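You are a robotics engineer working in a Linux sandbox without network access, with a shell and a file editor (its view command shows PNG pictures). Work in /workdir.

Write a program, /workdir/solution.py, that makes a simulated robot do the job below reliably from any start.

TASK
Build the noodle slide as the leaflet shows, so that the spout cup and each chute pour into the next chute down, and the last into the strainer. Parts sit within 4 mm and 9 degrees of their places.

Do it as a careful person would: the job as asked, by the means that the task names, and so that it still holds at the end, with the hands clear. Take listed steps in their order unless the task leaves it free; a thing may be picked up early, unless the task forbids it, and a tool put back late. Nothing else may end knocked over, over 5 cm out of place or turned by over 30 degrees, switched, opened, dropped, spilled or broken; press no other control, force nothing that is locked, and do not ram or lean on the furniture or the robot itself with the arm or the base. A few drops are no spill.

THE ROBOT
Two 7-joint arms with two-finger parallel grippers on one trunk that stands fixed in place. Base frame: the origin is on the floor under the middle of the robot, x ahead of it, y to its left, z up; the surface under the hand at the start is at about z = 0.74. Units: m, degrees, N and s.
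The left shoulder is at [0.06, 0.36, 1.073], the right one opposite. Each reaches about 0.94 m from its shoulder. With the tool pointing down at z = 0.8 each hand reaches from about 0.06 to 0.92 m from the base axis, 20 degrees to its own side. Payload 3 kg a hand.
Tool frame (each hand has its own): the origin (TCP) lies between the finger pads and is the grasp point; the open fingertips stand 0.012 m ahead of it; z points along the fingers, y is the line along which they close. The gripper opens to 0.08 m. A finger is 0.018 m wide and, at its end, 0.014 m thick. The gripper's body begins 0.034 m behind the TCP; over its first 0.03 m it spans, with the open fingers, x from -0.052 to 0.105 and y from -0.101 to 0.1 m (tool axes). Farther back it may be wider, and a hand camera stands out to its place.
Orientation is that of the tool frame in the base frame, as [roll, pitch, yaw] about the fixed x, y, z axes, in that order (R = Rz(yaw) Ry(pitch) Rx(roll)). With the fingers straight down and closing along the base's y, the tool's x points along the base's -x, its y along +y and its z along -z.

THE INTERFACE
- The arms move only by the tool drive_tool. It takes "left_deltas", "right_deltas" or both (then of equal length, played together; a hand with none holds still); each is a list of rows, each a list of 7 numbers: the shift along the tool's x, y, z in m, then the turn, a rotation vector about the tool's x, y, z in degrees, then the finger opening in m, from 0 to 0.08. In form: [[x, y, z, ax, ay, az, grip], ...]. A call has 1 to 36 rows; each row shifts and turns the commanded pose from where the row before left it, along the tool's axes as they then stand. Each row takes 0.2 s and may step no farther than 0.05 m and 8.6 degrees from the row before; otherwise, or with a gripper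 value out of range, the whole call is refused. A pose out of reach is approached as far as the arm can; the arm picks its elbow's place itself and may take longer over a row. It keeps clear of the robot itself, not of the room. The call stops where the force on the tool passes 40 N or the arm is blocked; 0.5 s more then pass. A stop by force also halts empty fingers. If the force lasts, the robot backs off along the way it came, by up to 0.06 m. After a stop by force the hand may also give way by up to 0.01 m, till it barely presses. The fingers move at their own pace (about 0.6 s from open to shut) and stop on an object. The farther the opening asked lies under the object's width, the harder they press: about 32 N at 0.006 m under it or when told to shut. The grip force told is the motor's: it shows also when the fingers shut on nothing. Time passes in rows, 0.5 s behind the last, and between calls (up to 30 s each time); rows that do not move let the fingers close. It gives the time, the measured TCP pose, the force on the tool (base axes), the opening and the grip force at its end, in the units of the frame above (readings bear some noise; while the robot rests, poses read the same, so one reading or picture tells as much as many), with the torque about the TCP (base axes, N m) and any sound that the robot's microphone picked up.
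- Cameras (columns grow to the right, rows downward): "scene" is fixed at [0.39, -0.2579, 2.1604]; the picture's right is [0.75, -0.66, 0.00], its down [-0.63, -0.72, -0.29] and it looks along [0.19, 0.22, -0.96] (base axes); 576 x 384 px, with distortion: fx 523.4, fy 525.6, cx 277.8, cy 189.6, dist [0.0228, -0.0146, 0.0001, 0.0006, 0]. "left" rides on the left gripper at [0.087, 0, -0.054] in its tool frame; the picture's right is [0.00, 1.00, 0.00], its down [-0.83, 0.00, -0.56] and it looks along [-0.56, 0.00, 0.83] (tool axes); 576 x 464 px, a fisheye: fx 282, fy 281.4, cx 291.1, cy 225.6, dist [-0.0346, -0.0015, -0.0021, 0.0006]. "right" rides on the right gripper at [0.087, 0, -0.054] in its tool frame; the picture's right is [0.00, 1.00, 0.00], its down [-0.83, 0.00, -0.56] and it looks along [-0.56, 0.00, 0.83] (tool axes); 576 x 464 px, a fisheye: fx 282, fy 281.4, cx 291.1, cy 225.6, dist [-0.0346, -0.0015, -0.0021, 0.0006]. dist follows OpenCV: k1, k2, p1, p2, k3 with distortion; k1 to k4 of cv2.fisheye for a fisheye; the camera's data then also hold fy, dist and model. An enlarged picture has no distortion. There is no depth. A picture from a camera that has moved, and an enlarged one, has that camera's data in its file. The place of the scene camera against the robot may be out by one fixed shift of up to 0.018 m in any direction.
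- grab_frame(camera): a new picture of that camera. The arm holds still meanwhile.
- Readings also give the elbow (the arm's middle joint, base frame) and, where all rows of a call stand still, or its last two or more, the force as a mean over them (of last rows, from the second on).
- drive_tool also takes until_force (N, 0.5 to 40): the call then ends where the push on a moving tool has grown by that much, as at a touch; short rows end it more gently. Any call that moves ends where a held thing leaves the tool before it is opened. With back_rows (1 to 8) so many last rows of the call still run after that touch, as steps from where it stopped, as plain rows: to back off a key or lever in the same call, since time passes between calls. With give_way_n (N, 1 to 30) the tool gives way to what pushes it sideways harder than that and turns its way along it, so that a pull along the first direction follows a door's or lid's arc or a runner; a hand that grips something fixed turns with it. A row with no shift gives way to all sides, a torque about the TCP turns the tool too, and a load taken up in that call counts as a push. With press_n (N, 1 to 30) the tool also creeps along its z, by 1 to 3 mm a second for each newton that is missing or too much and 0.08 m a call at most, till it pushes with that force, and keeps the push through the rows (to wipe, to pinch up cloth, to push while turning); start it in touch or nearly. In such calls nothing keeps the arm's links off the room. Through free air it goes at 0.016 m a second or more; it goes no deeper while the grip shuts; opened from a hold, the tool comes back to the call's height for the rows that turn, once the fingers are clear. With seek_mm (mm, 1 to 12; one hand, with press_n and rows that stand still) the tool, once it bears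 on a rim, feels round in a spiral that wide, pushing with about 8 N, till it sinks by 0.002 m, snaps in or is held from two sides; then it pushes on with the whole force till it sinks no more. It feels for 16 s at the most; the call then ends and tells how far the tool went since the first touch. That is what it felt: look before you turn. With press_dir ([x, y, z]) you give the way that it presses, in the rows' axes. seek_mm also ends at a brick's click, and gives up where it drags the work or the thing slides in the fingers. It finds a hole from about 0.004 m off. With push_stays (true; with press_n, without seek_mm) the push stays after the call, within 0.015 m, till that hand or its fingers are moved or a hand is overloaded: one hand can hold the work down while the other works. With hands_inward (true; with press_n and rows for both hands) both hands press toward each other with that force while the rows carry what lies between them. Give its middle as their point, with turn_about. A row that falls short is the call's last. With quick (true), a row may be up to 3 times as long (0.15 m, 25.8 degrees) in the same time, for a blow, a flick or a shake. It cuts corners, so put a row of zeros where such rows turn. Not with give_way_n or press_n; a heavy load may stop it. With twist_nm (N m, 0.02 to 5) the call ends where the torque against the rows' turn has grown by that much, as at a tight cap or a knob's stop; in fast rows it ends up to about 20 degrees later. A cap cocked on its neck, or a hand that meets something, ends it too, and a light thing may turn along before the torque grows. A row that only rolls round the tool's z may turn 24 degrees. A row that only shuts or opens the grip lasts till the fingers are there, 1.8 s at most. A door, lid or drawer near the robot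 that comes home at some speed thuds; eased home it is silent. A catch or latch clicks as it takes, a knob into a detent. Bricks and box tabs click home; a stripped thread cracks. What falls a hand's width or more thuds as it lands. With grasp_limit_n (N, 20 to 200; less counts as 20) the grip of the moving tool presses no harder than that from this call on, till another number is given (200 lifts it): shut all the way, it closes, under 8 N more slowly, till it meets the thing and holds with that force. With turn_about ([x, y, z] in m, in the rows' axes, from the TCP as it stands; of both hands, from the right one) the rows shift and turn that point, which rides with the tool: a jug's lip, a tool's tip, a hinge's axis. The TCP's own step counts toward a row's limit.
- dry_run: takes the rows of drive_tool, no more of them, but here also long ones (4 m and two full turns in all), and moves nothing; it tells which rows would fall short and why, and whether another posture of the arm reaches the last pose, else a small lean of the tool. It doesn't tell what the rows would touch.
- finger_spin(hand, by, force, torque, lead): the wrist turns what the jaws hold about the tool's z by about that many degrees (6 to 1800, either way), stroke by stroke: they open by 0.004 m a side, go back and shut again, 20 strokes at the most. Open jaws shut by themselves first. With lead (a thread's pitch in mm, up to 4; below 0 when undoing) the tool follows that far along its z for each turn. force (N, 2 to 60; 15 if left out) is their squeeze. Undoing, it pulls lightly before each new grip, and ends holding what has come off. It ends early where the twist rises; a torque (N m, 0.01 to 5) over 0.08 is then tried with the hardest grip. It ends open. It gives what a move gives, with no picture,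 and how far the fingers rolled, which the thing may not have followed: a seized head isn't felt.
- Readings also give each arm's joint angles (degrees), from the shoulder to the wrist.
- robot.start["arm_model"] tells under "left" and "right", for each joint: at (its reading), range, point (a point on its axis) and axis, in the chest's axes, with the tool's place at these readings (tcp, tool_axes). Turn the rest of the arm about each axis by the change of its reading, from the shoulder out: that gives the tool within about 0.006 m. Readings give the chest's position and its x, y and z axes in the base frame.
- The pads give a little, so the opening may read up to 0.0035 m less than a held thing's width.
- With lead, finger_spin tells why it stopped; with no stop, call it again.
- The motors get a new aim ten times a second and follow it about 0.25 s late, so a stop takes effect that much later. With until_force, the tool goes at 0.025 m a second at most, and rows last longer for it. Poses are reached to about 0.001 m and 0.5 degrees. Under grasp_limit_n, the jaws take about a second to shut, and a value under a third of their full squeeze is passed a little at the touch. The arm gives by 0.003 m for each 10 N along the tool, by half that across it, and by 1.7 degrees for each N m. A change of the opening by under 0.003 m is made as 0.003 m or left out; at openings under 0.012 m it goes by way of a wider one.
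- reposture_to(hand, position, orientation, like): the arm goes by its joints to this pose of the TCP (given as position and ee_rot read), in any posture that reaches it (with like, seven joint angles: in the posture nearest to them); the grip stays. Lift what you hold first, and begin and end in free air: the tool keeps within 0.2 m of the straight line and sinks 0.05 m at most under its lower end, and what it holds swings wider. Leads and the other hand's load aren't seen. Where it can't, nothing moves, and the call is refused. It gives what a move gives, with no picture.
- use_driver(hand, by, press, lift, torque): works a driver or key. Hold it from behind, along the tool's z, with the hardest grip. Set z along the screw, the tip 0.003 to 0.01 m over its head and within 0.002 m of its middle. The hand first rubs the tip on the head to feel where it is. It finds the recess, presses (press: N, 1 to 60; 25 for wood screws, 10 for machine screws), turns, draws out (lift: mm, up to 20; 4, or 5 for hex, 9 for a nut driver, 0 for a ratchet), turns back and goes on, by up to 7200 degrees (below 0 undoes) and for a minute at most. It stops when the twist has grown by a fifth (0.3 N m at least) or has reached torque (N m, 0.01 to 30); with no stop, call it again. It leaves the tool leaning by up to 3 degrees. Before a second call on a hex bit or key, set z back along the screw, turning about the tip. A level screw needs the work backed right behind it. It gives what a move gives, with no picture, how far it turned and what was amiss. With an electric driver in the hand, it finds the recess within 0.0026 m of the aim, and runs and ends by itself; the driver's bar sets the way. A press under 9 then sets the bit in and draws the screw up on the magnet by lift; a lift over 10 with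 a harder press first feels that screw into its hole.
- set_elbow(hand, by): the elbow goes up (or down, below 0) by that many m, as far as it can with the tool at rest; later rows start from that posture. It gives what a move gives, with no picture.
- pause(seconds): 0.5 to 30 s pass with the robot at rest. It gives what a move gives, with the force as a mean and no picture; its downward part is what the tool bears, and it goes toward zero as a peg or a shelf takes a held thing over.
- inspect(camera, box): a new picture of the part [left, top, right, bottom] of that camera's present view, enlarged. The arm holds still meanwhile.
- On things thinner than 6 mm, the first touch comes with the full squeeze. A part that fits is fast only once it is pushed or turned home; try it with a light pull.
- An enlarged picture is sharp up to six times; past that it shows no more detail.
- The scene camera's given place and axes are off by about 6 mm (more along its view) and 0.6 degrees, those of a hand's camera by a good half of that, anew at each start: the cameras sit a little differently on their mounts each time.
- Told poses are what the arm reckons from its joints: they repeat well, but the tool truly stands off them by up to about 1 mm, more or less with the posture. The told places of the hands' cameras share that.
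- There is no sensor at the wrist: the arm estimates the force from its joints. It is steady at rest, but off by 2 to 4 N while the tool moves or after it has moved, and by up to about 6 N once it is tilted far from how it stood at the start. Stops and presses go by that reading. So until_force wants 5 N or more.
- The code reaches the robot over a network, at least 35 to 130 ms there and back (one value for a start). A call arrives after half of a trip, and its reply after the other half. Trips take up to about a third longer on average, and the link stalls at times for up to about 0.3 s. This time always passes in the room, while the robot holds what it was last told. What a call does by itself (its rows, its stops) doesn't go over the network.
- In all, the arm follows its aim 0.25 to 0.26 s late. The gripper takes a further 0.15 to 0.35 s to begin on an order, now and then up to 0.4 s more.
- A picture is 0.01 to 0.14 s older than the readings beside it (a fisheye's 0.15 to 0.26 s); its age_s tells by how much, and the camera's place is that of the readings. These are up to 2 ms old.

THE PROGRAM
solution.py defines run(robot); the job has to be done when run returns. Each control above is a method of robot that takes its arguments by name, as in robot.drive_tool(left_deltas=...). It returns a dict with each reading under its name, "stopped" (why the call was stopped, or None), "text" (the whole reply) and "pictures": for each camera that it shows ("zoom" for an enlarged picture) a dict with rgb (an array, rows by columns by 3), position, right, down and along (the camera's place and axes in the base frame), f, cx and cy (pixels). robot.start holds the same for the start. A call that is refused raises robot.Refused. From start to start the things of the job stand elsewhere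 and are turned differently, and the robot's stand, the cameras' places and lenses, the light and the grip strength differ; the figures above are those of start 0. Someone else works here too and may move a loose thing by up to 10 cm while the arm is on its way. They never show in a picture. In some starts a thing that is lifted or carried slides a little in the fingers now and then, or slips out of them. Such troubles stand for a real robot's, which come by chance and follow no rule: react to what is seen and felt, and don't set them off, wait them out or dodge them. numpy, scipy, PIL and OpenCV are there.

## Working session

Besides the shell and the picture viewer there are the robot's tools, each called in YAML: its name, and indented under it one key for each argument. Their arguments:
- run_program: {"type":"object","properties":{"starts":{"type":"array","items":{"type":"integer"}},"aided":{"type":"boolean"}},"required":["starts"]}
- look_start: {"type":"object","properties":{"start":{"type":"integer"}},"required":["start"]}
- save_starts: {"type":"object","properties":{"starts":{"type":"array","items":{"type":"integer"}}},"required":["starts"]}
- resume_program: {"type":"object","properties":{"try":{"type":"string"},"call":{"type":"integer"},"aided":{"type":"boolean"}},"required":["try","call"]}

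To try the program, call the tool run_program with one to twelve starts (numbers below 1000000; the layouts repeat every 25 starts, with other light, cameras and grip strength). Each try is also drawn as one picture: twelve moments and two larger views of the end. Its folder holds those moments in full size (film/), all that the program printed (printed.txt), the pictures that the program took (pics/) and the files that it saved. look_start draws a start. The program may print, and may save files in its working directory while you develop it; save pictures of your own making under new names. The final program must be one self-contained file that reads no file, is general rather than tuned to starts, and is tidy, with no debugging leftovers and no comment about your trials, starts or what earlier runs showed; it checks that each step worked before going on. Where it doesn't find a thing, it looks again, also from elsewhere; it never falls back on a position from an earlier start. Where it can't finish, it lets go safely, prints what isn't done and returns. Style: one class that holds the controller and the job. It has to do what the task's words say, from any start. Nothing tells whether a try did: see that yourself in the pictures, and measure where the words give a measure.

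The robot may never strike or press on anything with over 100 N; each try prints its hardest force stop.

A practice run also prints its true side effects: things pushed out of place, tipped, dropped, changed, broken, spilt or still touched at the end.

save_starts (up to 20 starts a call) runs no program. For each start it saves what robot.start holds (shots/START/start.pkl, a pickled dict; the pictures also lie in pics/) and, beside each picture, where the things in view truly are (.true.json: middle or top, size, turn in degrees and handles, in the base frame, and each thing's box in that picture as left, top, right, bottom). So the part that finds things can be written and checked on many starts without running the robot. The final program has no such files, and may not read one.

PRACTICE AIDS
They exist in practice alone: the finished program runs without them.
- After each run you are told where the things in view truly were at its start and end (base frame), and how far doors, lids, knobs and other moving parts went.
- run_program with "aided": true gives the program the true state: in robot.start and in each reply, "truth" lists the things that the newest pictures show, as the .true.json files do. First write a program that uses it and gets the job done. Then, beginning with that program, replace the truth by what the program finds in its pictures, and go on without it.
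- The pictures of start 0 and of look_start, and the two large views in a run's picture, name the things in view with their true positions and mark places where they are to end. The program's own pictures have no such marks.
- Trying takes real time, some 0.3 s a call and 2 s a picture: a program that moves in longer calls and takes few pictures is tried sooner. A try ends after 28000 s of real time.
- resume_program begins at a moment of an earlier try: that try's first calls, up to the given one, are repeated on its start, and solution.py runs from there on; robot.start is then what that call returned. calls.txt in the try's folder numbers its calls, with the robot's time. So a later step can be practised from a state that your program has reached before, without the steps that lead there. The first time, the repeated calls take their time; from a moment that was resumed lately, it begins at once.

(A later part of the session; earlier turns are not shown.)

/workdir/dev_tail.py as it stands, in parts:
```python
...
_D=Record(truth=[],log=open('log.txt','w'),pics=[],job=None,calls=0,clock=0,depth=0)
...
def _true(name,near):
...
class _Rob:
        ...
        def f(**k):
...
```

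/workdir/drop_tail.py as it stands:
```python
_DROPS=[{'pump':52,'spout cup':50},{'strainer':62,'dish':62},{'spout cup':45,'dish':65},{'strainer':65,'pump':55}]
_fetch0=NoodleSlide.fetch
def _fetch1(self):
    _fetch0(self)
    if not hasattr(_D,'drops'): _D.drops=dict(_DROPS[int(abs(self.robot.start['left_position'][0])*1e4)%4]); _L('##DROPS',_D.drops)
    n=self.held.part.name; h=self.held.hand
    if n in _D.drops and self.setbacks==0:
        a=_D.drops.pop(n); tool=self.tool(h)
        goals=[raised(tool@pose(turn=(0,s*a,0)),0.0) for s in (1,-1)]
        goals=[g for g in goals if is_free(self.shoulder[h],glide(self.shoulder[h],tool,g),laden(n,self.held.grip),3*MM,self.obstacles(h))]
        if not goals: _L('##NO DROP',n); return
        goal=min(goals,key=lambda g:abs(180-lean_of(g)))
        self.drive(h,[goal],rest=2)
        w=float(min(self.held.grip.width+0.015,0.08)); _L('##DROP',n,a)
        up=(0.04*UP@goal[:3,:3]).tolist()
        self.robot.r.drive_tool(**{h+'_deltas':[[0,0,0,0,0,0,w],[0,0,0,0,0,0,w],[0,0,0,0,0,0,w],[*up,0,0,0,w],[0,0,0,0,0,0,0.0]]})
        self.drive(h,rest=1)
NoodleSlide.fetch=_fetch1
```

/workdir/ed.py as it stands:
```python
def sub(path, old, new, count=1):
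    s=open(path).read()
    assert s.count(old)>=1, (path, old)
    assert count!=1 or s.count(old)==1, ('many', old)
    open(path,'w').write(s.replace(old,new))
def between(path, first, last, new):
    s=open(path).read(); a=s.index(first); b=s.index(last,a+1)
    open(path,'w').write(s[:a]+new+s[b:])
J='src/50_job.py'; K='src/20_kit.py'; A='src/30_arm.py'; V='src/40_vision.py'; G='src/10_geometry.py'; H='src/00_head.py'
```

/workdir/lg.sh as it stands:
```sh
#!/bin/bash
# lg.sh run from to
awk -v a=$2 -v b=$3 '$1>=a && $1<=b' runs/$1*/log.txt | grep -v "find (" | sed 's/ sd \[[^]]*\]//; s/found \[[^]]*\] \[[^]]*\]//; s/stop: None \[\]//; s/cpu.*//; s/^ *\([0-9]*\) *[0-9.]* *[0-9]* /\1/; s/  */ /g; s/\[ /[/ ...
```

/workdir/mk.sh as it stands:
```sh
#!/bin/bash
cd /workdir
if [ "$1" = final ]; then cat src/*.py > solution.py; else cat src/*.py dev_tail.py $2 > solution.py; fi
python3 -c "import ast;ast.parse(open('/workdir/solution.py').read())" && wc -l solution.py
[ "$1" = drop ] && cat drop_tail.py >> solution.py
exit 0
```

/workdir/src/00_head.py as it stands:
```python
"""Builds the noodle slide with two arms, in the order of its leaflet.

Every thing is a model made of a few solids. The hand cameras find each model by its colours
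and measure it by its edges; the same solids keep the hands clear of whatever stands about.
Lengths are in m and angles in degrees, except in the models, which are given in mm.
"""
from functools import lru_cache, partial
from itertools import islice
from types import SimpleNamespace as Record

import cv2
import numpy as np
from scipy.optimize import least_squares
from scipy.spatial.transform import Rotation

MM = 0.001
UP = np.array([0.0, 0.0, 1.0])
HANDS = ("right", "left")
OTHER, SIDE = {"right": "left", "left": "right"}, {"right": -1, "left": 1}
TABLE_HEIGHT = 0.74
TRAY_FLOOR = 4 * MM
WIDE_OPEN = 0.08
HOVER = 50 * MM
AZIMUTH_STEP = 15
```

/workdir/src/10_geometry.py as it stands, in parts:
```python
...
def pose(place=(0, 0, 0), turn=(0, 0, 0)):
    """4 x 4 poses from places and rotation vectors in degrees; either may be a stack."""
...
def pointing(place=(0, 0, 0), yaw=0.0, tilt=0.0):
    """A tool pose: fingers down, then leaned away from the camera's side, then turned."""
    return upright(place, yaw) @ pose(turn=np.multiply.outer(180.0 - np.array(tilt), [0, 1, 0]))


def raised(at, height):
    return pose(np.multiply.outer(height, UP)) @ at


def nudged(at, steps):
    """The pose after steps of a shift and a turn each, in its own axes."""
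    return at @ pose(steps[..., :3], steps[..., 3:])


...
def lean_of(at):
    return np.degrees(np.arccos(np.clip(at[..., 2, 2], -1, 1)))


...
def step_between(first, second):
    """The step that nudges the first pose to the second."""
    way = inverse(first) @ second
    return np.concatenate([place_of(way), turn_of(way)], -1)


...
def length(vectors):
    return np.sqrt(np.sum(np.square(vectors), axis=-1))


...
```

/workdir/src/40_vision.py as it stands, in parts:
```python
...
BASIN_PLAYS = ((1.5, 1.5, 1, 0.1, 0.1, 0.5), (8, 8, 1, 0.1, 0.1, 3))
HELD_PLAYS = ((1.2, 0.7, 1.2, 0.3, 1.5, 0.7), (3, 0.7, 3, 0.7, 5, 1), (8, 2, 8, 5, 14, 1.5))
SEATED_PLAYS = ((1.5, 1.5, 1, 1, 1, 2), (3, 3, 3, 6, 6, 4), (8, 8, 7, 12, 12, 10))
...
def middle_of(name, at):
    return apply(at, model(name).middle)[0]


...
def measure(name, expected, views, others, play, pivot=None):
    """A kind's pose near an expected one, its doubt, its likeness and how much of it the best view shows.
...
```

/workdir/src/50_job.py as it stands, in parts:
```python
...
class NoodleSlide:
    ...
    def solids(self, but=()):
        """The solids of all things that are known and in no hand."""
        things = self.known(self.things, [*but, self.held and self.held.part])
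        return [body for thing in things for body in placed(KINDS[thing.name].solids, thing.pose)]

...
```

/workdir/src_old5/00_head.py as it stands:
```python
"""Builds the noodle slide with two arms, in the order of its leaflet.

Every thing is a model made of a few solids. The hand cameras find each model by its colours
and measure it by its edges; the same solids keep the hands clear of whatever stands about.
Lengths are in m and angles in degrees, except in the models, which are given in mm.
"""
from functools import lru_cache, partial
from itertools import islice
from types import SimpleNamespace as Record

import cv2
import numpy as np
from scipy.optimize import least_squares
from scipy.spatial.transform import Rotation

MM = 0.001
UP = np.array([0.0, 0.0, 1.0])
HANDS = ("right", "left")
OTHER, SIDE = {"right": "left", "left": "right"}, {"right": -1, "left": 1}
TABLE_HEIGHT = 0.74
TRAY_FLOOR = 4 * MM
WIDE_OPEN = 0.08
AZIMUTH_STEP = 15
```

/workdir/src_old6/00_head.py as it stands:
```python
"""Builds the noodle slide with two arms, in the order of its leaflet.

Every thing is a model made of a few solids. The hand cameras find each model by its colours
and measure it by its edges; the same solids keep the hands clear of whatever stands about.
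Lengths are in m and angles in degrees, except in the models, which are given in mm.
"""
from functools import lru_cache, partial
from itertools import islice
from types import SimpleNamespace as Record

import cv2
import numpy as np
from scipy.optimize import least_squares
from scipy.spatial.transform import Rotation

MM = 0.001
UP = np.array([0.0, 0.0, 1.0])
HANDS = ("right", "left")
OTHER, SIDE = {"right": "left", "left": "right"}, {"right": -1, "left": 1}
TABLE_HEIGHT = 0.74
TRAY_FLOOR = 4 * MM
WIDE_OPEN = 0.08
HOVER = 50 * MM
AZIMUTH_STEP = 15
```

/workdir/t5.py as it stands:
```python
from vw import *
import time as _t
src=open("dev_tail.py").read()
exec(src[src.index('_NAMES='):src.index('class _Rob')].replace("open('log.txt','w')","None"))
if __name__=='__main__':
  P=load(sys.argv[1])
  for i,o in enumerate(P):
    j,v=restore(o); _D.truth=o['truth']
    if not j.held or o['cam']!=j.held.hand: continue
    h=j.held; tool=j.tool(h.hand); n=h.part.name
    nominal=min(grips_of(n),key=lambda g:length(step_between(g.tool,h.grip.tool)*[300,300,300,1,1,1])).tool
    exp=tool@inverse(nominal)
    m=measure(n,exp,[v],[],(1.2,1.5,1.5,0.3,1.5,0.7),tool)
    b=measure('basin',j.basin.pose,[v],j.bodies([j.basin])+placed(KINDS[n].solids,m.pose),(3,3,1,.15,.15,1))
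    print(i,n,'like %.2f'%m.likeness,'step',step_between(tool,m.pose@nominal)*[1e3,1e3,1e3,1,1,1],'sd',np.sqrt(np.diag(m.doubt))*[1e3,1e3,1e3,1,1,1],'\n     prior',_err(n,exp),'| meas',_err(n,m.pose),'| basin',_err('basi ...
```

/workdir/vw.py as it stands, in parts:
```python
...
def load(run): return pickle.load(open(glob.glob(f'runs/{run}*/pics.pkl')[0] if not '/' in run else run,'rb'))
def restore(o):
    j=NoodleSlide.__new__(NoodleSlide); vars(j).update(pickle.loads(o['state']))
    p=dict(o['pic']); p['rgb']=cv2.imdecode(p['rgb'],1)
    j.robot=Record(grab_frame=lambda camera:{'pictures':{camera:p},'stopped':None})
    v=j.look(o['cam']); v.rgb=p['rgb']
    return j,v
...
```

```bash
cd /workdir && ./lg.sh 029_start117 95 185 200 | grep -v "PIC\|set_elbow\|basin\|pump\|check_slide\|deliver RAISES"; grep -h "SLID" runs/02[4-9]*/log.txt | sed 's/.*!!SLID //' | awk '{print $1,$2}' | sort | uniq -c; grep -h "fetch w" runs/02[4-9]*/log.txt | awk '{for(i=1;i<=NF;i++) if($i=="w" && $(i+1)>56 && $(i+1)<63) printf "%s ",$(i+1)}'
```

```text
95 plan strainer right final=True effort 1.6 tilt 2 open 80/62 along 1 
97 fit1 strainer like 0.40 share 0.78 step [0.1 0.2 -0. 0.2 -0.1 -0.] err [-1.9 -0. 5.1] yaw 0.0 lean 0.5/4
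99 drive right 1 {'uf': 6} [598.4 73. 794.3] F [0. 1.9 1.4] w 0.0584 stop: force [] 
100 lower RAISES ("the strainer didn't sink into its place")
106 drive left 17 {} [699.3 -21.3 1040.7] F [-0.5 -0.4 -0.5] w 0.08 ('DJ', array([-33.8, 9.1, 47.2, -1.4, -33. , 5.4, 16.5]), [-3.0, 40.5, 47.2, 79.8, -33.1, 62.7, -162.4]) 
110 fit1 strainer like 0.45 share 0.76 step [-0.3 0.2 0.1 0. 0.5 -0.1] err [-0.7 -0.7 4.5] yaw 0.0 lean 0.3/5
112 drive right 1 {'uf': 6} [764.6 -327. 788.1] F [0.1 1.2 -0.4] w 0.0584 stop: force [] 
112 lower twist 0 gap 1.3 err [-0.6 -1.4 4.] yaw 0.0 lean 0.2/4 
113 put_aside 
113 plan strainer right final=True effort 0.0 tilt 0 open 80/62 along 0 
116 fit1 strainer like 0.50 share 1.00 step [-0.1 1.2 -0.3 -0. 0. 0.] err [-1. -0.3 1.7] yaw 0.0 lean 0.1/0
116 exam strainer like 0.50 share 1.00 step [-0.1 1.2 -0.3 -0. 0. 0.] err [-1. -0.3 1.7] yaw 0.0 lean 0.1/0
117 drive right 3 {'uf': 7} [763. -324.8 786.3] F [-0.4 1.6 0.3] w 0.08 
119 fetch w 58.4 err [-1.1 2. 4.4] yaw 0.0 lean 0.2/5 
119 plan strainer right final=True effort 0.9 tilt 0 open 80/62 along 0 
121 fit1 strainer like 0.33 share 0.76 step [-0.4 -1. 0.5 -0.1 0.8 0.] err [-0.7 1.8 5.1] yaw 0.0 lean 0.7/5
123 drive right 1 {'uf': 6} [598.2 74.9 792.8] F [-0.5 1.8 0.8] w 0.0584 stop: force [] 
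124 lower RAISES ("the strainer didn't sink into its place")
130 drive left 17 {} [698.6 -20.9 1039.9] F [0.5 0.6 0.6] w 0.08 ('DJ', array([-38.4, 13.6, 55.9, -2.1, -40.7, 8.3, 19.7]), [-7.6, 45.2, 55.9, 78.6, -40.6, 66.4, -159.7]) 
132 plan strainer right final=True effort 1.2 tilt 1 open 80/62 along -0 
134 fit1 strainer like 0.36 share 0.77 step [-0.6 -0.8 -0.1 -0.4 0.5 0.] err [-2. 1.4 5.4] yaw 0.0 lean 0.9/6
136 drive right 1 {'uf': 6} [598.1 74.7 792.6] F [-1.2 1.5 1.5] w 0.0584 stop: force [] 
137 lower RAISES ("the strainer didn't sink into its place")
141 drive left 25 {} [620.6 128.3 1040.8] F [1.4 -2.1 0.4] w 0.08 ('DJ', array([-45.6, 4.7, 48.6, -0.1, -13.3, 0.2, 9.]), [-24.1, 14.7, 48.6, 110.9, -8.4, 56.3, -47.2]) 
143 drive left 12 {} [770.7 208.4 1039.1] F [0. -1.1 -0.2] w 0.08 ('DJ', array([-26.1, 8.2, 46.7, 0.3, -33.1, -0.6, 14.4]), [-19.0, 50.3, 46.7, 61.0, -15.0, 85.1, -101.0]) 
145 plan strainer right final=True effort 2.8 tilt 1 open 80/62 along 0 
147 fit1 strainer like 0.38 share 0.76 step [0.4 -0.2 0.1 -0.4 -0.4 0.] err [-1.9 0.9 6.] yaw 0.0 lean 0.8/5
149 drive right 1 {'uf': 6} [598.6 75.1 792.5] F [-1. 1. -0.1] w 0.0584 stop: force [] 
150 lower RAISES ("the strainer didn't sink into its place")
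152 drive left 20 {} [716.2 115.8 1039.3] F [1. -0.5 0.4] w 0.08 ('DJ', array([-33.9, 8.7, 46.9, -0.8, -28.1, 3. , 15.]), [-14.7, 38.3, 46.9, 80.4, -23.1, 73.3, -87.4]) 
160 fit1 strainer like 0.37 share 0.77 step [0.6 -1.1 -0.2 -0.5 -1.2 0.] err [1.1 0.3 5.5] yaw 0.0 lean 1.3/5
162 drive right 1 {'uf': 6} [797.1 -322. 787.2] F [-0.1 1.4 0.] w 0.0584 stop: force [] 
162 lower twist 0 gap 1.0 err [1.5 -0.2 3.1] yaw 0.0 lean 0.2/5 
163 put_aside 
163 plan strainer right final=True effort 0.0 tilt 0 open 80/62 along 0 
165 fit1 strainer like 0.54 share 1.00 step [2.6 -0.7 -0.8 0. -0. -0.] err [-1.4 0.7 1.3] yaw 0.0 lean 0.1/0
165 exam strainer like 0.54 share 1.00 step [2.6 -0.7 -0.8 0. -0. -0.] err [-1.4 0.7 1.3] yaw 0.0 lean 0.1/0
166 drive right 3 {'uf': 7} [796.7 -318.7 786.8] F [-0.5 2.1 -0.2] w 0.08 
168 fetch w 60.6 err [-1.6 0.2 2.] yaw 0.0 lean 0.2/0 
168 plan strainer right final=True effort 0.8 tilt -0 open 80/62 along -0 
170 fit1 strainer like 0.46 share 0.80 step [0.5 0.3 -1.1 0.1 -0. -0.] err [0.8 -0.7 2.] yaw 0.0 lean 0.4/1
172 drive right 1 {'uf': 6} [598.1 74.4 790.1] F [0.9 2. 0.1] w 0.0606 stop: force [] 
173 drive right 4 {'press_n': 9} [598.5 74.1 789.4] F [-0.5 -1.4 9.2] w 0.0606 
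173 lower twist 0 gap 1.9 err [-0.2 -0.5 1.2] yaw 0.0 lean 0.2/3 
176 fit1 strainer like 0.65 share 1.00 step [-3.6 -0.8 0.9 -1.2 2.5 -0.7] err [-0.6 0.3 1.9] yaw 0.0 lean 2.8/3
176 deliver ==== open 11 
176 plan dish left final=True effort 0.0 tilt 0 open 61/43 along 0 
180 fit1 dish like 0.64 share 1.00 step [-1.1 -0.5 0.4 -0. -0. -0.] err [-0.4 -1.1 0.4] yaw 0.0 lean 0.0/0
180 exam dish like 0.64 share 1.00 step [-1.1 -0.5 0.4 -0. -0. -0.] err [-0.4 -1.1 0.4] yaw 0.0 lean 0.0/0
181 drive left 3 {'uf': 7} [581.1 -191.9 770.6] F [0.2 0.1 1.4] w 0.061 
183 fetch w 42.6 err [-0.4 -0.6 -0.2] yaw 0.0 lean 0.0/0 
183 plan dish left final=True effort 0.0 tilt 0 open 61/43 along 1 
185 fit1 dish like 0.58 share 0.75 step [-0.4 0.1 0.7 0.1 0.2 0.] err [0.6 -1.9 0.8] yaw 0.0 lean 0.2/0
     15 bamboo chute
     10 noodle strainer
      2 relish dish
      5 short pillar
      7 shortest pillar
      2 spout cup
      5 tall pillar
      9 tallest pillar
      3 water pump
58.7 60.4 60.3 60.5 59.7 59.8 59.9 59.4 59.0 59.1 60.2 60.3 60.5 60.5 60.5 60.1 60.5 60.2 58.9 60.8 58.7 60.6 58.9 58.8 58.4 60.6 59.0 59.6 60.1 59.4 60.8 
```

```bash
cd /workdir && cat src/00_head.py src/10_geometry.py > solution.py && cat >> solution.py <<'EOF'
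def run(robot):
    R=Record(r=robot.drive_tool(right_deltas=[[0,0,0,0,0,0,0.08]]))
    def tool():
        at=pose(R.r['right_position']); at[:3,:3]=Rotation.from_euler('xyz',R.r['right_ee_rot'],degrees=True).as_matrix(); return at
    def go(goal,g,rest=1):
        s=step_between(tool(),goal); n=int(max(length(s[:3])/0.02,length(s[3:])/7))+1
        tr=np.array([nudged(tool(),s*k/n) for k in range(n+1)])
        rows=[[*x,g] for x in step_between(tr[:-1],tr[1:]).tolist()]+[[0,0,0,0,0,0,g]]*rest
        R.r=robot.drive_tool(right_deltas=rows)
    def st(): return [x for x in R.r['truth'] if 'strainer' in x['name']][0]
    y0=np.degrees(np.arctan2(-tool()[0,1],tool()[1,1]))
    for h in (40,42,38,36,34,32):
        out=[]
        for dy in (0,8,15,23):
            c=st()['centre']; T=pointing((c[0],c[1],0.744+h*MM),y0+dy)
            go(T,0.08); go(T,0.0,4); w=R.r['right_gripper_width']; t1=st().get('tilt')
            go(raised(T,0.02),0.0,10); s=st()
            out.append('w%.1f/%.1f t%s/%s dz%.0f'%(w*1000,R.r['right_gripper_width']*1000,t1,s.get('tilt'),(s['centre'][2]-c[2]-0.02)*1000))
            go(T,0.0); go(T,0.08,3)
        print(h,' | '.join(out),R.r['right_finger_force'])
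EOF
```

```text
(no output)
```

resume_program:
  try: "029_start117"
  call: 66
  aided: true

```text
start 117: the program ran to its end; ended at 343 s after 121 calls; force stops 0; side effects: none; picture: runs/030_start117/film.png
truly, at the start (base frame, m): noodle basin middle [0.778, 0.028, 0.756], turned -99.0 degrees; shortest pillar middle [0.745, 0.479, 0.769], turned -2.0 degrees; short pillar middle [0.689, 0.482, 0.793], turned -2.0 degrees; tall pillar middle [0.633, 0.484, 0.818], turned -2.0 degrees; tallest pillar middle [0.577, 0.487, 0.836], turned -2.0 degrees; bamboo chute middle [0.612, 0.273, 0.77], turned -1.0 degrees; bamboo chute middle [0.653, 0.338, 0.77], turned -2.0 degrees; bamboo chute middle [0.623, 0.413, 0.77], turned -10.0 degrees; spout cup middle [0.889, -0.229, 0.771], turned -90.0 degrees; spout cup lid middle [0.687, -0.329, 0.756], turned 179.0 degrees; water pump middle [0.805, -0.353, 0.771], turned -122.0 degrees; noodle strainer middle [0.727, -0.202, 0.764], turned 64.0 degrees; relish dish middle [0.581, -0.191, 0.757], turned -61.0 degrees; relish dish middle [0.592, -0.317, 0.757], turned 179.0 degrees; blue tray middle [0.693, -0.274, 0.747], turned -91.0 degrees; cream tray middle [0.656, 0.368, 0.747], turned -2.0 degrees
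truly, at the end (base frame, m): noodle basin middle [0.653, 0.007, 0.756], turned -99.0 degrees; shortest pillar middle [0.745, 0.479, 0.769], turned -2.0 degrees; short pillar middle [0.689, 0.482, 0.793], turned -2.0 degrees; tall pillar middle [0.633, 0.484, 0.818], turned -2.0 degrees; tallest pillar middle [0.577, 0.487, 0.836], turned -2.0 degrees; bamboo chute middle [0.612, 0.273, 0.77], turned -1.0 degrees; bamboo chute middle [0.653, 0.338, 0.77], turned -2.0 degrees; bamboo chute middle [0.623, 0.413, 0.77], turned -10.0 degrees; spout cup middle [0.889, -0.229, 0.771], turned -90.0 degrees; spout cup lid middle [0.687, -0.329, 0.756], turned 179.0 degrees; water pump middle [0.674, 0.115, 0.78], turned -100.0 degrees; noodle strainer middle [0.738, -0.203, 0.764], turned 63.0 degrees; relish dish middle [0.582, -0.191, 0.757], turned -61.0 degrees; relish dish middle [0.592, -0.317, 0.757], turned 179.0 degrees; blue tray middle [0.693, -0.274, 0.747], turned -91.0 degrees; yellow t-shirt middle [0.885, -0.508, 0.772], its own corners (two of the hem, then the upper outer ends) [[0.879, -0.429, 0.741], [0.888, -0.502, 0.741], [0.786, -0.557, 0.741], [0.961, -0.454, 0.741]], the middle of its top edge [0.861, -0.592, 0.745], 20% lying open
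40 w58.8/58.8 t0/0 dz0 | w60.0/60.0 t0/0 dz-1 | w60.6/60.6 t0/1 dz-1 | w60.4/60.4 t0/0 dz0 0.1
42 w59.2/59.2 t0/0 dz-1 | w59.6/59.6 t0/1 dz0 | w60.4/60.4 t0/0 dz1 | w60.2/60.2 t0/0 dz1 0.1
38 w59.2/59.2 t0/0 dz2 | w59.6/59.6 t0/0 dz-1 | w60.6/60.6 t0/1 dz-1 | w60.2/59.8 t0/0 dz2 0.1
36 w58.8/58.8 t0/0 dz0 | w60.0/60.0 t0/1 dz-1 | w60.6/60.6 t0/0 dz0 | w60.0/60.0 t0/0 dz1 0.0
34 w58.8/58.8 t0/0 dz1 | w60.2/60.2 t0/0 dz-1 | w61.2/61.2 t0/0 dz0 | w60.2/60.2 t0/0 dz1 0.0
32 w58.4/58.4 t0/0 dz-1 | w59.6/59.6 t0/0 dz1 | w60.2/60.2 t0/0 dz0 | w60.0/60.0 t0/0 dz-1 0.0
```

```bash
cd /workdir && cat > t31.py <<'EOF'
from t5 import *
from t5 import _D,_true,_err
PL=((1.2, 0.7, 1.2, 0.3, 1.5, 0.7), (3, 0.7, 3, 0.7, 5, 1), (8, 0.7, 8, 1, 14, 1.5),(2.5,1.5,2.5,4,4,1),(3,1,3,3,5,1),(2,1,2,6,6,1))
out=[]
for run in sys.argv[2:]:
  P=load(run)
  for i,o in enumerate(P):
    st=pickle.loads(o['state'])
    if not st['held'] or o['cam']!=st['held'].hand: continue
    j,v=restore(o); _D.truth=o['truth']; part=j.held.part
    t=_true(part.name,part.pose)
    if not t: continue
    F=[measure(part.name,part.pose,[v],j.solids(),p,v.tool) for p in PL]
    out.append((run,o['call'],part.name,t[2].get('tilt',0),[(f.likeness,lean_of(f.pose),(middle_of(part.name,f.pose)-t[2]['centre'])*1000) for f in F]))
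pickle.dump(out,open(sys.argv[1],'wb'))
EOF
(python3 t31.py /tmp/a.pk 029_start117 029_start22 029_start110 029_start111 027_start22 027_start7 & python3 t31.py /tmp/b.pk 029_start118 029_start121 029_start135 027_start13 027_start105; wait); cat > t32.py <<'EOF'
import pickle,numpy as np
D=pickle.load(open('/tmp/a.pk','rb'))+pickle.load(open('/tmp/b.pk','rb'))
print(len(D))
for r,c,n,t,F in D:
    if t>2: print(r,c,n,t,' '.join('%.2f/%.1f'%(f[0],f[1]) for f in F))
for combo in ((0,1,2),(0,3,2),(0,4,2),(0,5,2),(0,1,3,2),(0,1,5,2)):
    e=[]
    for r,c,n,t,F in D:
        k=combo[int(np.argmax([F[k][0]/1.2**i for i,k in enumerate(combo)]))]; e.append(abs(F[k][1]-t))
    e=np.array(e); print(combo,'mean %.2f'%e.mean(),'>2:',[(D[i][0][-3:],D[i][1],D[i][2],round(e[i],1)) for i in np.flatnonzero(e>2)])
EOF
python3 t32.py | sed 's/np.float64//g'
```

```text
168
029_start117 71 strainer 5 0.38/1.9 0.40/3.0 0.35/3.0 0.57/4.9 0.57/4.9 0.53/4.9
029_start117 84 strainer 5 0.40/0.5 0.44/3.6 0.43/4.0 0.53/4.5 0.53/4.6 0.54/4.5
029_start117 97 strainer 4 0.40/0.5 0.47/3.4 0.41/4.7 0.59/3.8 0.59/3.8 0.56/3.8
029_start117 110 strainer 5 0.45/0.3 0.46/0.6 0.51/1.9 0.57/4.6 0.46/1.8 0.56/4.6
029_start117 121 strainer 5 0.33/0.7 0.33/2.7 0.37/1.6 0.39/2.9 0.44/4.6 0.43/6.3
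029_start117 134 strainer 6 0.36/0.9 0.39/3.9 0.42/2.1 0.56/5.5 0.44/3.5 0.51/5.5
029_start117 147 strainer 5 0.38/0.8 0.40/2.1 0.36/2.3 0.41/2.9 0.52/5.3 0.51/5.3
029_start117 160 strainer 5 0.37/1.3 0.42/2.0 0.42/1.4 0.54/5.3 0.58/5.3 0.41/2.5
029_start117 304 lid 4 0.55/3.3 0.57/3.8 0.59/3.9 0.56/4.0 0.57/4.0 0.58/3.9
027_start22 67 strainer 4 0.44/0.9 0.46/2.1 0.24/5.9 0.44/3.2 0.51/3.4 0.44/4.0
027_start105 201 chute 4 0.26/2.4 0.29/2.5 0.33/2.5 0.27/2.6 0.29/2.7 0.27/4.0
(0, 1, 2) mean 0.68 >2: [('117', 71, 'strainer', (3.1)), ('117', 84, 'strainer', (4.5)), ('117', 97, 'strainer', (3.5)), ('117', 110, 'strainer', (4.7)), ('117', 121, 'strainer', (4.3)), ('117', 134, 'strainer', (5.1)), ('117', 147, 'strainer', (4.2)), ('117', 160, 'strainer', (3.7)), ('t22', 40, 'pump', (2.1)), ('t22', 67, 'strainer', (3.1)), ('t13', 228, 'lid', (2.3))]
(0, 3, 2) mean 0.55 >2: [('117', 121, 'strainer', (4.3)), ('117', 147, 'strainer', (4.2)), ('t22', 176, 'chute', (2.2)), ('t22', 40, 'pump', (2.1)), ('t22', 67, 'strainer', (3.1)), ('135', 210, 'chute', (2.6)), ('t13', 228, 'lid', (2.3))]
(0, 4, 2) mean 0.55 >2: [('117', 110, 'strainer', (4.7)), ('117', 134, 'strainer', (2.5)), ('t22', 40, 'pump', (2.1)), ('t22', 67, 'strainer', (3.1)), ('135', 210, 'chute', (2.5)), ('t13', 228, 'lid', (2.3))]
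(0, 5, 2) mean 0.53 >2: [('117', 160, 'strainer', (3.7)), ('t22', 40, 'pump', (2.1)), ('t22', 67, 'strainer', (3.1)), ('135', 210, 'chute', (2.5)), ('t13', 228, 'lid', (2.3))]
(0, 1, 3, 2) mean 0.59 >2: [('117', 84, 'strainer', (4.5)), ('117', 110, 'strainer', (4.7)), ('117', 121, 'strainer', (4.3)), ('117', 147, 'strainer', (4.2)), ('t22', 40, 'pump', (2.1)), ('t22', 67, 'strainer', (3.1)), ('t13', 228, 'lid', (2.3))]
(0, 1, 5, 2) mean 0.68 >2: [('117', 71, 'strainer', (3.1)), ('117', 84, 'strainer', (4.5)), ('117', 97, 'strainer', (3.5)), ('117', 110, 'strainer', (4.7)), ('117', 121, 'strainer', (4.3)), ('117', 134, 'strainer', (5.1)), ('117', 147, 'strainer', (4.2)), ('117', 160, 'strainer', (3.7)), ('t22', 40, 'pump', (2.1)), ('t22', 67, 'strainer', (3.1)), ('t13', 228, 'lid', (2.3))]
```

```bash
cd /workdir && python3 - <<'EOF'
from ed import *
sub(V,'(3, 0.7, 3, 0.7, 5, 1), (8, 2, 8, 5, 14, 1.5))','(2.5, 1, 2.5, 5, 5, 1), (8, 0.7, 8, 1, 14, 1.5))')
EOF
./mk.sh
```

```text
1758 solution.py
```

run_program:
  starts: [106,117,131,143]
  aided: true

```text
start 106: the program ran to its end; ended at 378 s after 137 calls; force stops 0; side effects: none; picture: runs/031_start106/film.png
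truly, at the start (base frame, m): noodle basin middle [0.791, -0.022, 0.756], turned -167.0 degrees; shortest pillar middle [0.793, 0.407, 0.769], turned 0.0 degrees; short pillar middle [0.737, 0.407, 0.793], turned 0.0 degrees; tall pillar middle [0.681, 0.407, 0.818], turned 0.0 degrees; tallest pillar middle [0.625, 0.407, 0.836], turned 0.0 degrees; bamboo chute middle [0.708, 0.186, 0.77], turned 0.0 degrees; bamboo chute middle [0.707, 0.262, 0.77], turned 0.0 degrees; bamboo chute middle [0.707, 0.338, 0.77], turned 0.0 degrees; spout cup middle [0.934, -0.348, 0.771], turned 84.0 degrees; spout cup lid middle [0.73, -0.44, 0.756], turned -179.0 degrees; water pump middle [0.939, -0.443, 0.768], turned 55.0 degrees; noodle strainer middle [0.762, -0.36, 0.764], turned -98.0 degrees; relish dish middle [0.646, -0.307, 0.757], turned 10.0 degrees; relish dish middle [0.607, -0.447, 0.757], turned -59.0 degrees; cream tray middle [0.709, 0.292, 0.747], turned 0.0 degrees; blue tray middle [0.734, -0.385, 0.747], turned -89.0 degrees
truly, at the end (base frame, m): noodle basin middle [0.739, -0.039, 0.756], turned 130.0 degrees; shortest pillar middle [0.793, 0.413, 0.769], turned 1.0 degrees; short pillar middle [0.737, 0.412, 0.793], turned 1.0 degrees; tall pillar middle [0.681, 0.411, 0.818], turned 1.0 degrees; tallest pillar middle [0.625, 0.41, 0.836], turned 1.0 degrees; bamboo chute middle [0.71, 0.19, 0.77], turned 1.0 degrees; bamboo chute middle [0.709, 0.266, 0.77], turned 1.0 degrees; bamboo chute middle [0.708, 0.342, 0.77], turned 1.0 degrees; spout cup middle [0.669, -0.385, 0.775], turned -46.0 degrees; spout cup lid middle [0.73, -0.44, 0.756], turned -179.0 degrees; water pump middle [0.993, -0.423, 0.768], turned 54.0 degrees; noodle strainer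 middle [0.762, -0.36, 0.764], turned -98.0 degrees; relish dish middle [0.646, -0.307, 0.757], turned 10.0 degrees; relish dish middle [0.607, -0.447, 0.757], turned -59.0 degrees; cream tray middle [0.71, 0.296, 0.747], turned 1.0 degrees; blue tray middle [0.734, -0.385, 0.747], turned -89.0 degrees
Trouble: the basin didn't slide along.
Trouble: the pump isn't where it was.
Trouble: there is no way to bring the pump to its seat.
Not done: pump, strainer, dish, dish, shortest pillar, chute, short pillar, chute, tall pillar, chute, tallest pillar, spout cup, lid
VERDICT ['pump 351mm 14/0', 'strainer 324mm 0/0', 'dish 256mm 0/0']

start 117: the program ran to its end; ended at 427 s after 204 calls; force stops 0; side effects: none; picture: runs/031_start117/film.png
truly, at the start (base frame, m): noodle basin middle [0.778, 0.028, 0.756], turned -99.0 degrees; shortest pillar middle [0.745, 0.479, 0.769], turned -2.0 degrees; short pillar middle [0.689, 0.482, 0.793], turned -2.0 degrees; tall pillar middle [0.633, 0.484, 0.818], turned -2.0 degrees; tallest pillar middle [0.577, 0.487, 0.836], turned -2.0 degrees; bamboo chute middle [0.612, 0.273, 0.77], turned -1.0 degrees; bamboo chute middle [0.653, 0.338, 0.77], turned -2.0 degrees; bamboo chute middle [0.623, 0.413, 0.77], turned -10.0 degrees; spout cup middle [0.889, -0.229, 0.771], turned -90.0 degrees; spout cup lid middle [0.687, -0.329, 0.756], turned 179.0 degrees; water pump middle [0.805, -0.353, 0.771], turned -122.0 degrees; noodle strainer middle [0.727, -0.202, 0.764], turned 64.0 degrees; relish dish middle [0.581, -0.191, 0.757], turned -61.0 degrees; relish dish middle [0.592, -0.317, 0.757], turned 179.0 degrees; blue tray middle [0.693, -0.274, 0.747], turned -91.0 degrees; cream tray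 middle [0.656, 0.368, 0.747], turned -2.0 degrees
truly, at the end (base frame, m): noodle basin middle [0.653, 0.008, 0.756], turned -99.0 degrees; shortest pillar middle [0.573, -0.019, 0.777], turned -98.0 degrees; short pillar middle [0.647, -0.082, 0.801], turned -99.0 degrees; tall pillar middle [0.718, -0.007, 0.826], turned -99.0 degrees; tallest pillar middle [0.734, 0.102, 0.844], turned -98.0 degrees; bamboo chute middle [0.573, -0.02, 0.813], turned 82.0 degrees; bamboo chute middle [0.649, -0.083, 0.862], turned 172.0 degrees; bamboo chute middle [0.718, -0.006, 0.911], turned -99.0 degrees; spout cup middle [0.732, 0.089, 0.953], turned -99.0 degrees; spout cup lid middle [0.734, 0.101, 0.989], turned 54.0 degrees; water pump middle [0.674, 0.116, 0.779], turned -100.0 degrees; noodle strainer middle [0.599, 0.075, 0.766], turned 67.0 degrees; relish dish middle [0.671, 0.044, 0.777], turned 57.0 degrees; relish dish middle [0.646, -0.017, 0.777], turned -89.0 degrees; cream tray middle [0.656, 0.368, 0.747], turned -2.0 degrees; blue tray middle [0.693, -0.274, 0.747], turned -91.0 degrees
The noodle slide is built.
VERDICT ok

start 131: the program ran to its end; ended at 450 s after 209 calls; force stops 0; side effects: none; picture: runs/031_start131/film.png
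truly, at the start (base frame, m): noodle basin middle [0.791, -0.022, 0.756], turned -167.0 degrees; shortest pillar middle [0.793, 0.407, 0.769], turned 0.0 degrees; short pillar middle [0.737, 0.407, 0.793], turned 0.0 degrees; tall pillar middle [0.681, 0.407, 0.818], turned 0.0 degrees; tallest pillar middle [0.625, 0.407, 0.836], turned 0.0 degrees; bamboo chute middle [0.708, 0.186, 0.77], turned 0.0 degrees; bamboo chute middle [0.707, 0.262, 0.77], turned 0.0 degrees; bamboo chute middle [0.707, 0.338, 0.77], turned 0.0 degrees; spout cup middle [0.934, -0.348, 0.771], turned 84.0 degrees; spout cup lid middle [0.73, -0.44, 0.756], turned -179.0 degrees; water pump middle [0.939, -0.443, 0.768], turned 55.0 degrees; noodle strainer middle [0.762, -0.36, 0.764], turned -98.0 degrees; relish dish middle [0.646, -0.307, 0.757], turned 10.0 degrees; relish dish middle [0.607, -0.447, 0.757], turned -59.0 degrees; cream tray middle [0.709, 0.292, 0.747], turned 0.0 degrees; blue tray middle [0.734, -0.385, 0.747], turned -89.0 degrees
truly, at the end (base frame, m): noodle basin middle [0.706, -0.062, 0.756], turned 103.0 degrees; shortest pillar middle [0.771, -0.008, 0.777], turned -167.0 degrees; short pillar middle [0.678, 0.024, 0.801], turned -167.0 degrees; tall pillar middle [0.64, -0.071, 0.826], turned -166.0 degrees; tallest pillar middle [0.666, -0.179, 0.844], turned -166.0 degrees; bamboo chute middle [0.77, -0.006, 0.813], turned -77.0 degrees; bamboo chute middle [0.676, 0.024, 0.862], turned 13.0 degrees; bamboo chute middle [0.641, -0.073, 0.911], turned 103.0 degrees; spout cup middle [0.662, -0.167, 0.953], turned 104.0 degrees; spout cup lid middle [0.666, -0.179, 0.989], turned -63.0 degrees; water pump middle [0.727, -0.17, 0.779], turned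 100.0 degrees; noodle strainer middle [0.783, -0.104, 0.766], turned -82.0 degrees; relish dish middle [0.704, -0.036, 0.777], turned 91.0 degrees; relish dish middle [0.703, -0.101, 0.777], turned 42.0 degrees; cream tray middle [0.709, 0.292, 0.747], turned 0.0 degrees; blue tray middle [0.734, -0.385, 0.747], turned -89.0 degrees
The noodle slide is built.
VERDICT ok

start 143: the program ran to its end; ended at 594 s after 271 calls; force stops 0; side effects: none; picture: runs/031_start143/film.png
truly, at the start (base frame, m): noodle basin middle [0.805, 0.026, 0.756], turned 167.0 degrees; shortest pillar middle [0.783, 0.457, 0.769], turned -1.0 degrees; short pillar middle [0.727, 0.458, 0.793], turned -1.0 degrees; tall pillar middle [0.671, 0.459, 0.818], turned -1.0 degrees; tallest pillar middle [0.615, 0.46, 0.836], turned -1.0 degrees; bamboo chute middle [0.694, 0.237, 0.77], turned -1.0 degrees; bamboo chute middle [0.695, 0.313, 0.77], turned -1.0 degrees; bamboo chute middle [0.697, 0.389, 0.77], turned -1.0 degrees; spout cup middle [0.94, -0.249, 0.771], turned 113.0 degrees; spout cup lid middle [0.762, -0.376, 0.756], turned 30.0 degrees; water pump middle [0.814, -0.267, 0.771], turned 70.0 degrees; noodle strainer middle [0.74, -0.275, 0.764], turned -180.0 degrees; relish dish middle [0.62, -0.246, 0.757], turned -58.0 degrees; relish dish middle [0.664, -0.394, 0.757], turned 49.0 degrees; cream tray middle [0.698, 0.343, 0.747], turned -1.0 degrees; blue tray middle [0.745, -0.32, 0.747], turned -90.0 degrees
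truly, at the end (base frame, m): noodle basin middle [0.728, 0.013, 0.756], turned 137.0 degrees; shortest pillar middle [0.752, 0.094, 0.777], turned -134.0 degrees; short pillar middle [0.657, 0.069, 0.801], turned -134.0 degrees; tall pillar middle [0.679, -0.031, 0.826], turned -133.0 degrees; tallest pillar middle [0.759, -0.107, 0.844], turned 46.0 degrees; bamboo chute middle [0.75, 0.095, 0.813], turned -44.0 degrees; bamboo chute middle [0.656, 0.068, 0.862], turned 47.0 degrees; bamboo chute middle [0.68, -0.033, 0.911], turned 136.0 degrees; spout cup middle [0.75, -0.099, 0.953], turned 137.0 degrees; spout cup lid middle [0.76, -0.107, 0.989], turned 19.0 degrees; water pump middle [0.805, -0.065, 0.779], turned 44.0 degrees; noodle strainer middle [0.814, 0.02, 0.766], turned -119.0 degrees; relish dish middle [0.712, 0.034, 0.777], turned 109.0 degrees; relish dish middle [0.747, -0.022, 0.777], turned -53.0 degrees; cream tray middle [0.698, 0.346, 0.747], turned -1.0 degrees; blue tray middle [0.745, -0.32, 0.747], turned -90.0 degrees
Trouble: the basin didn't slide along.
Trouble: the tallest pillar slipped out of the fingers.
Trouble: the tallest pillar didn't sink into its place.
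Trouble: the spout cup isn't where it was.
The noodle slide is built.
VERDICT ok
```

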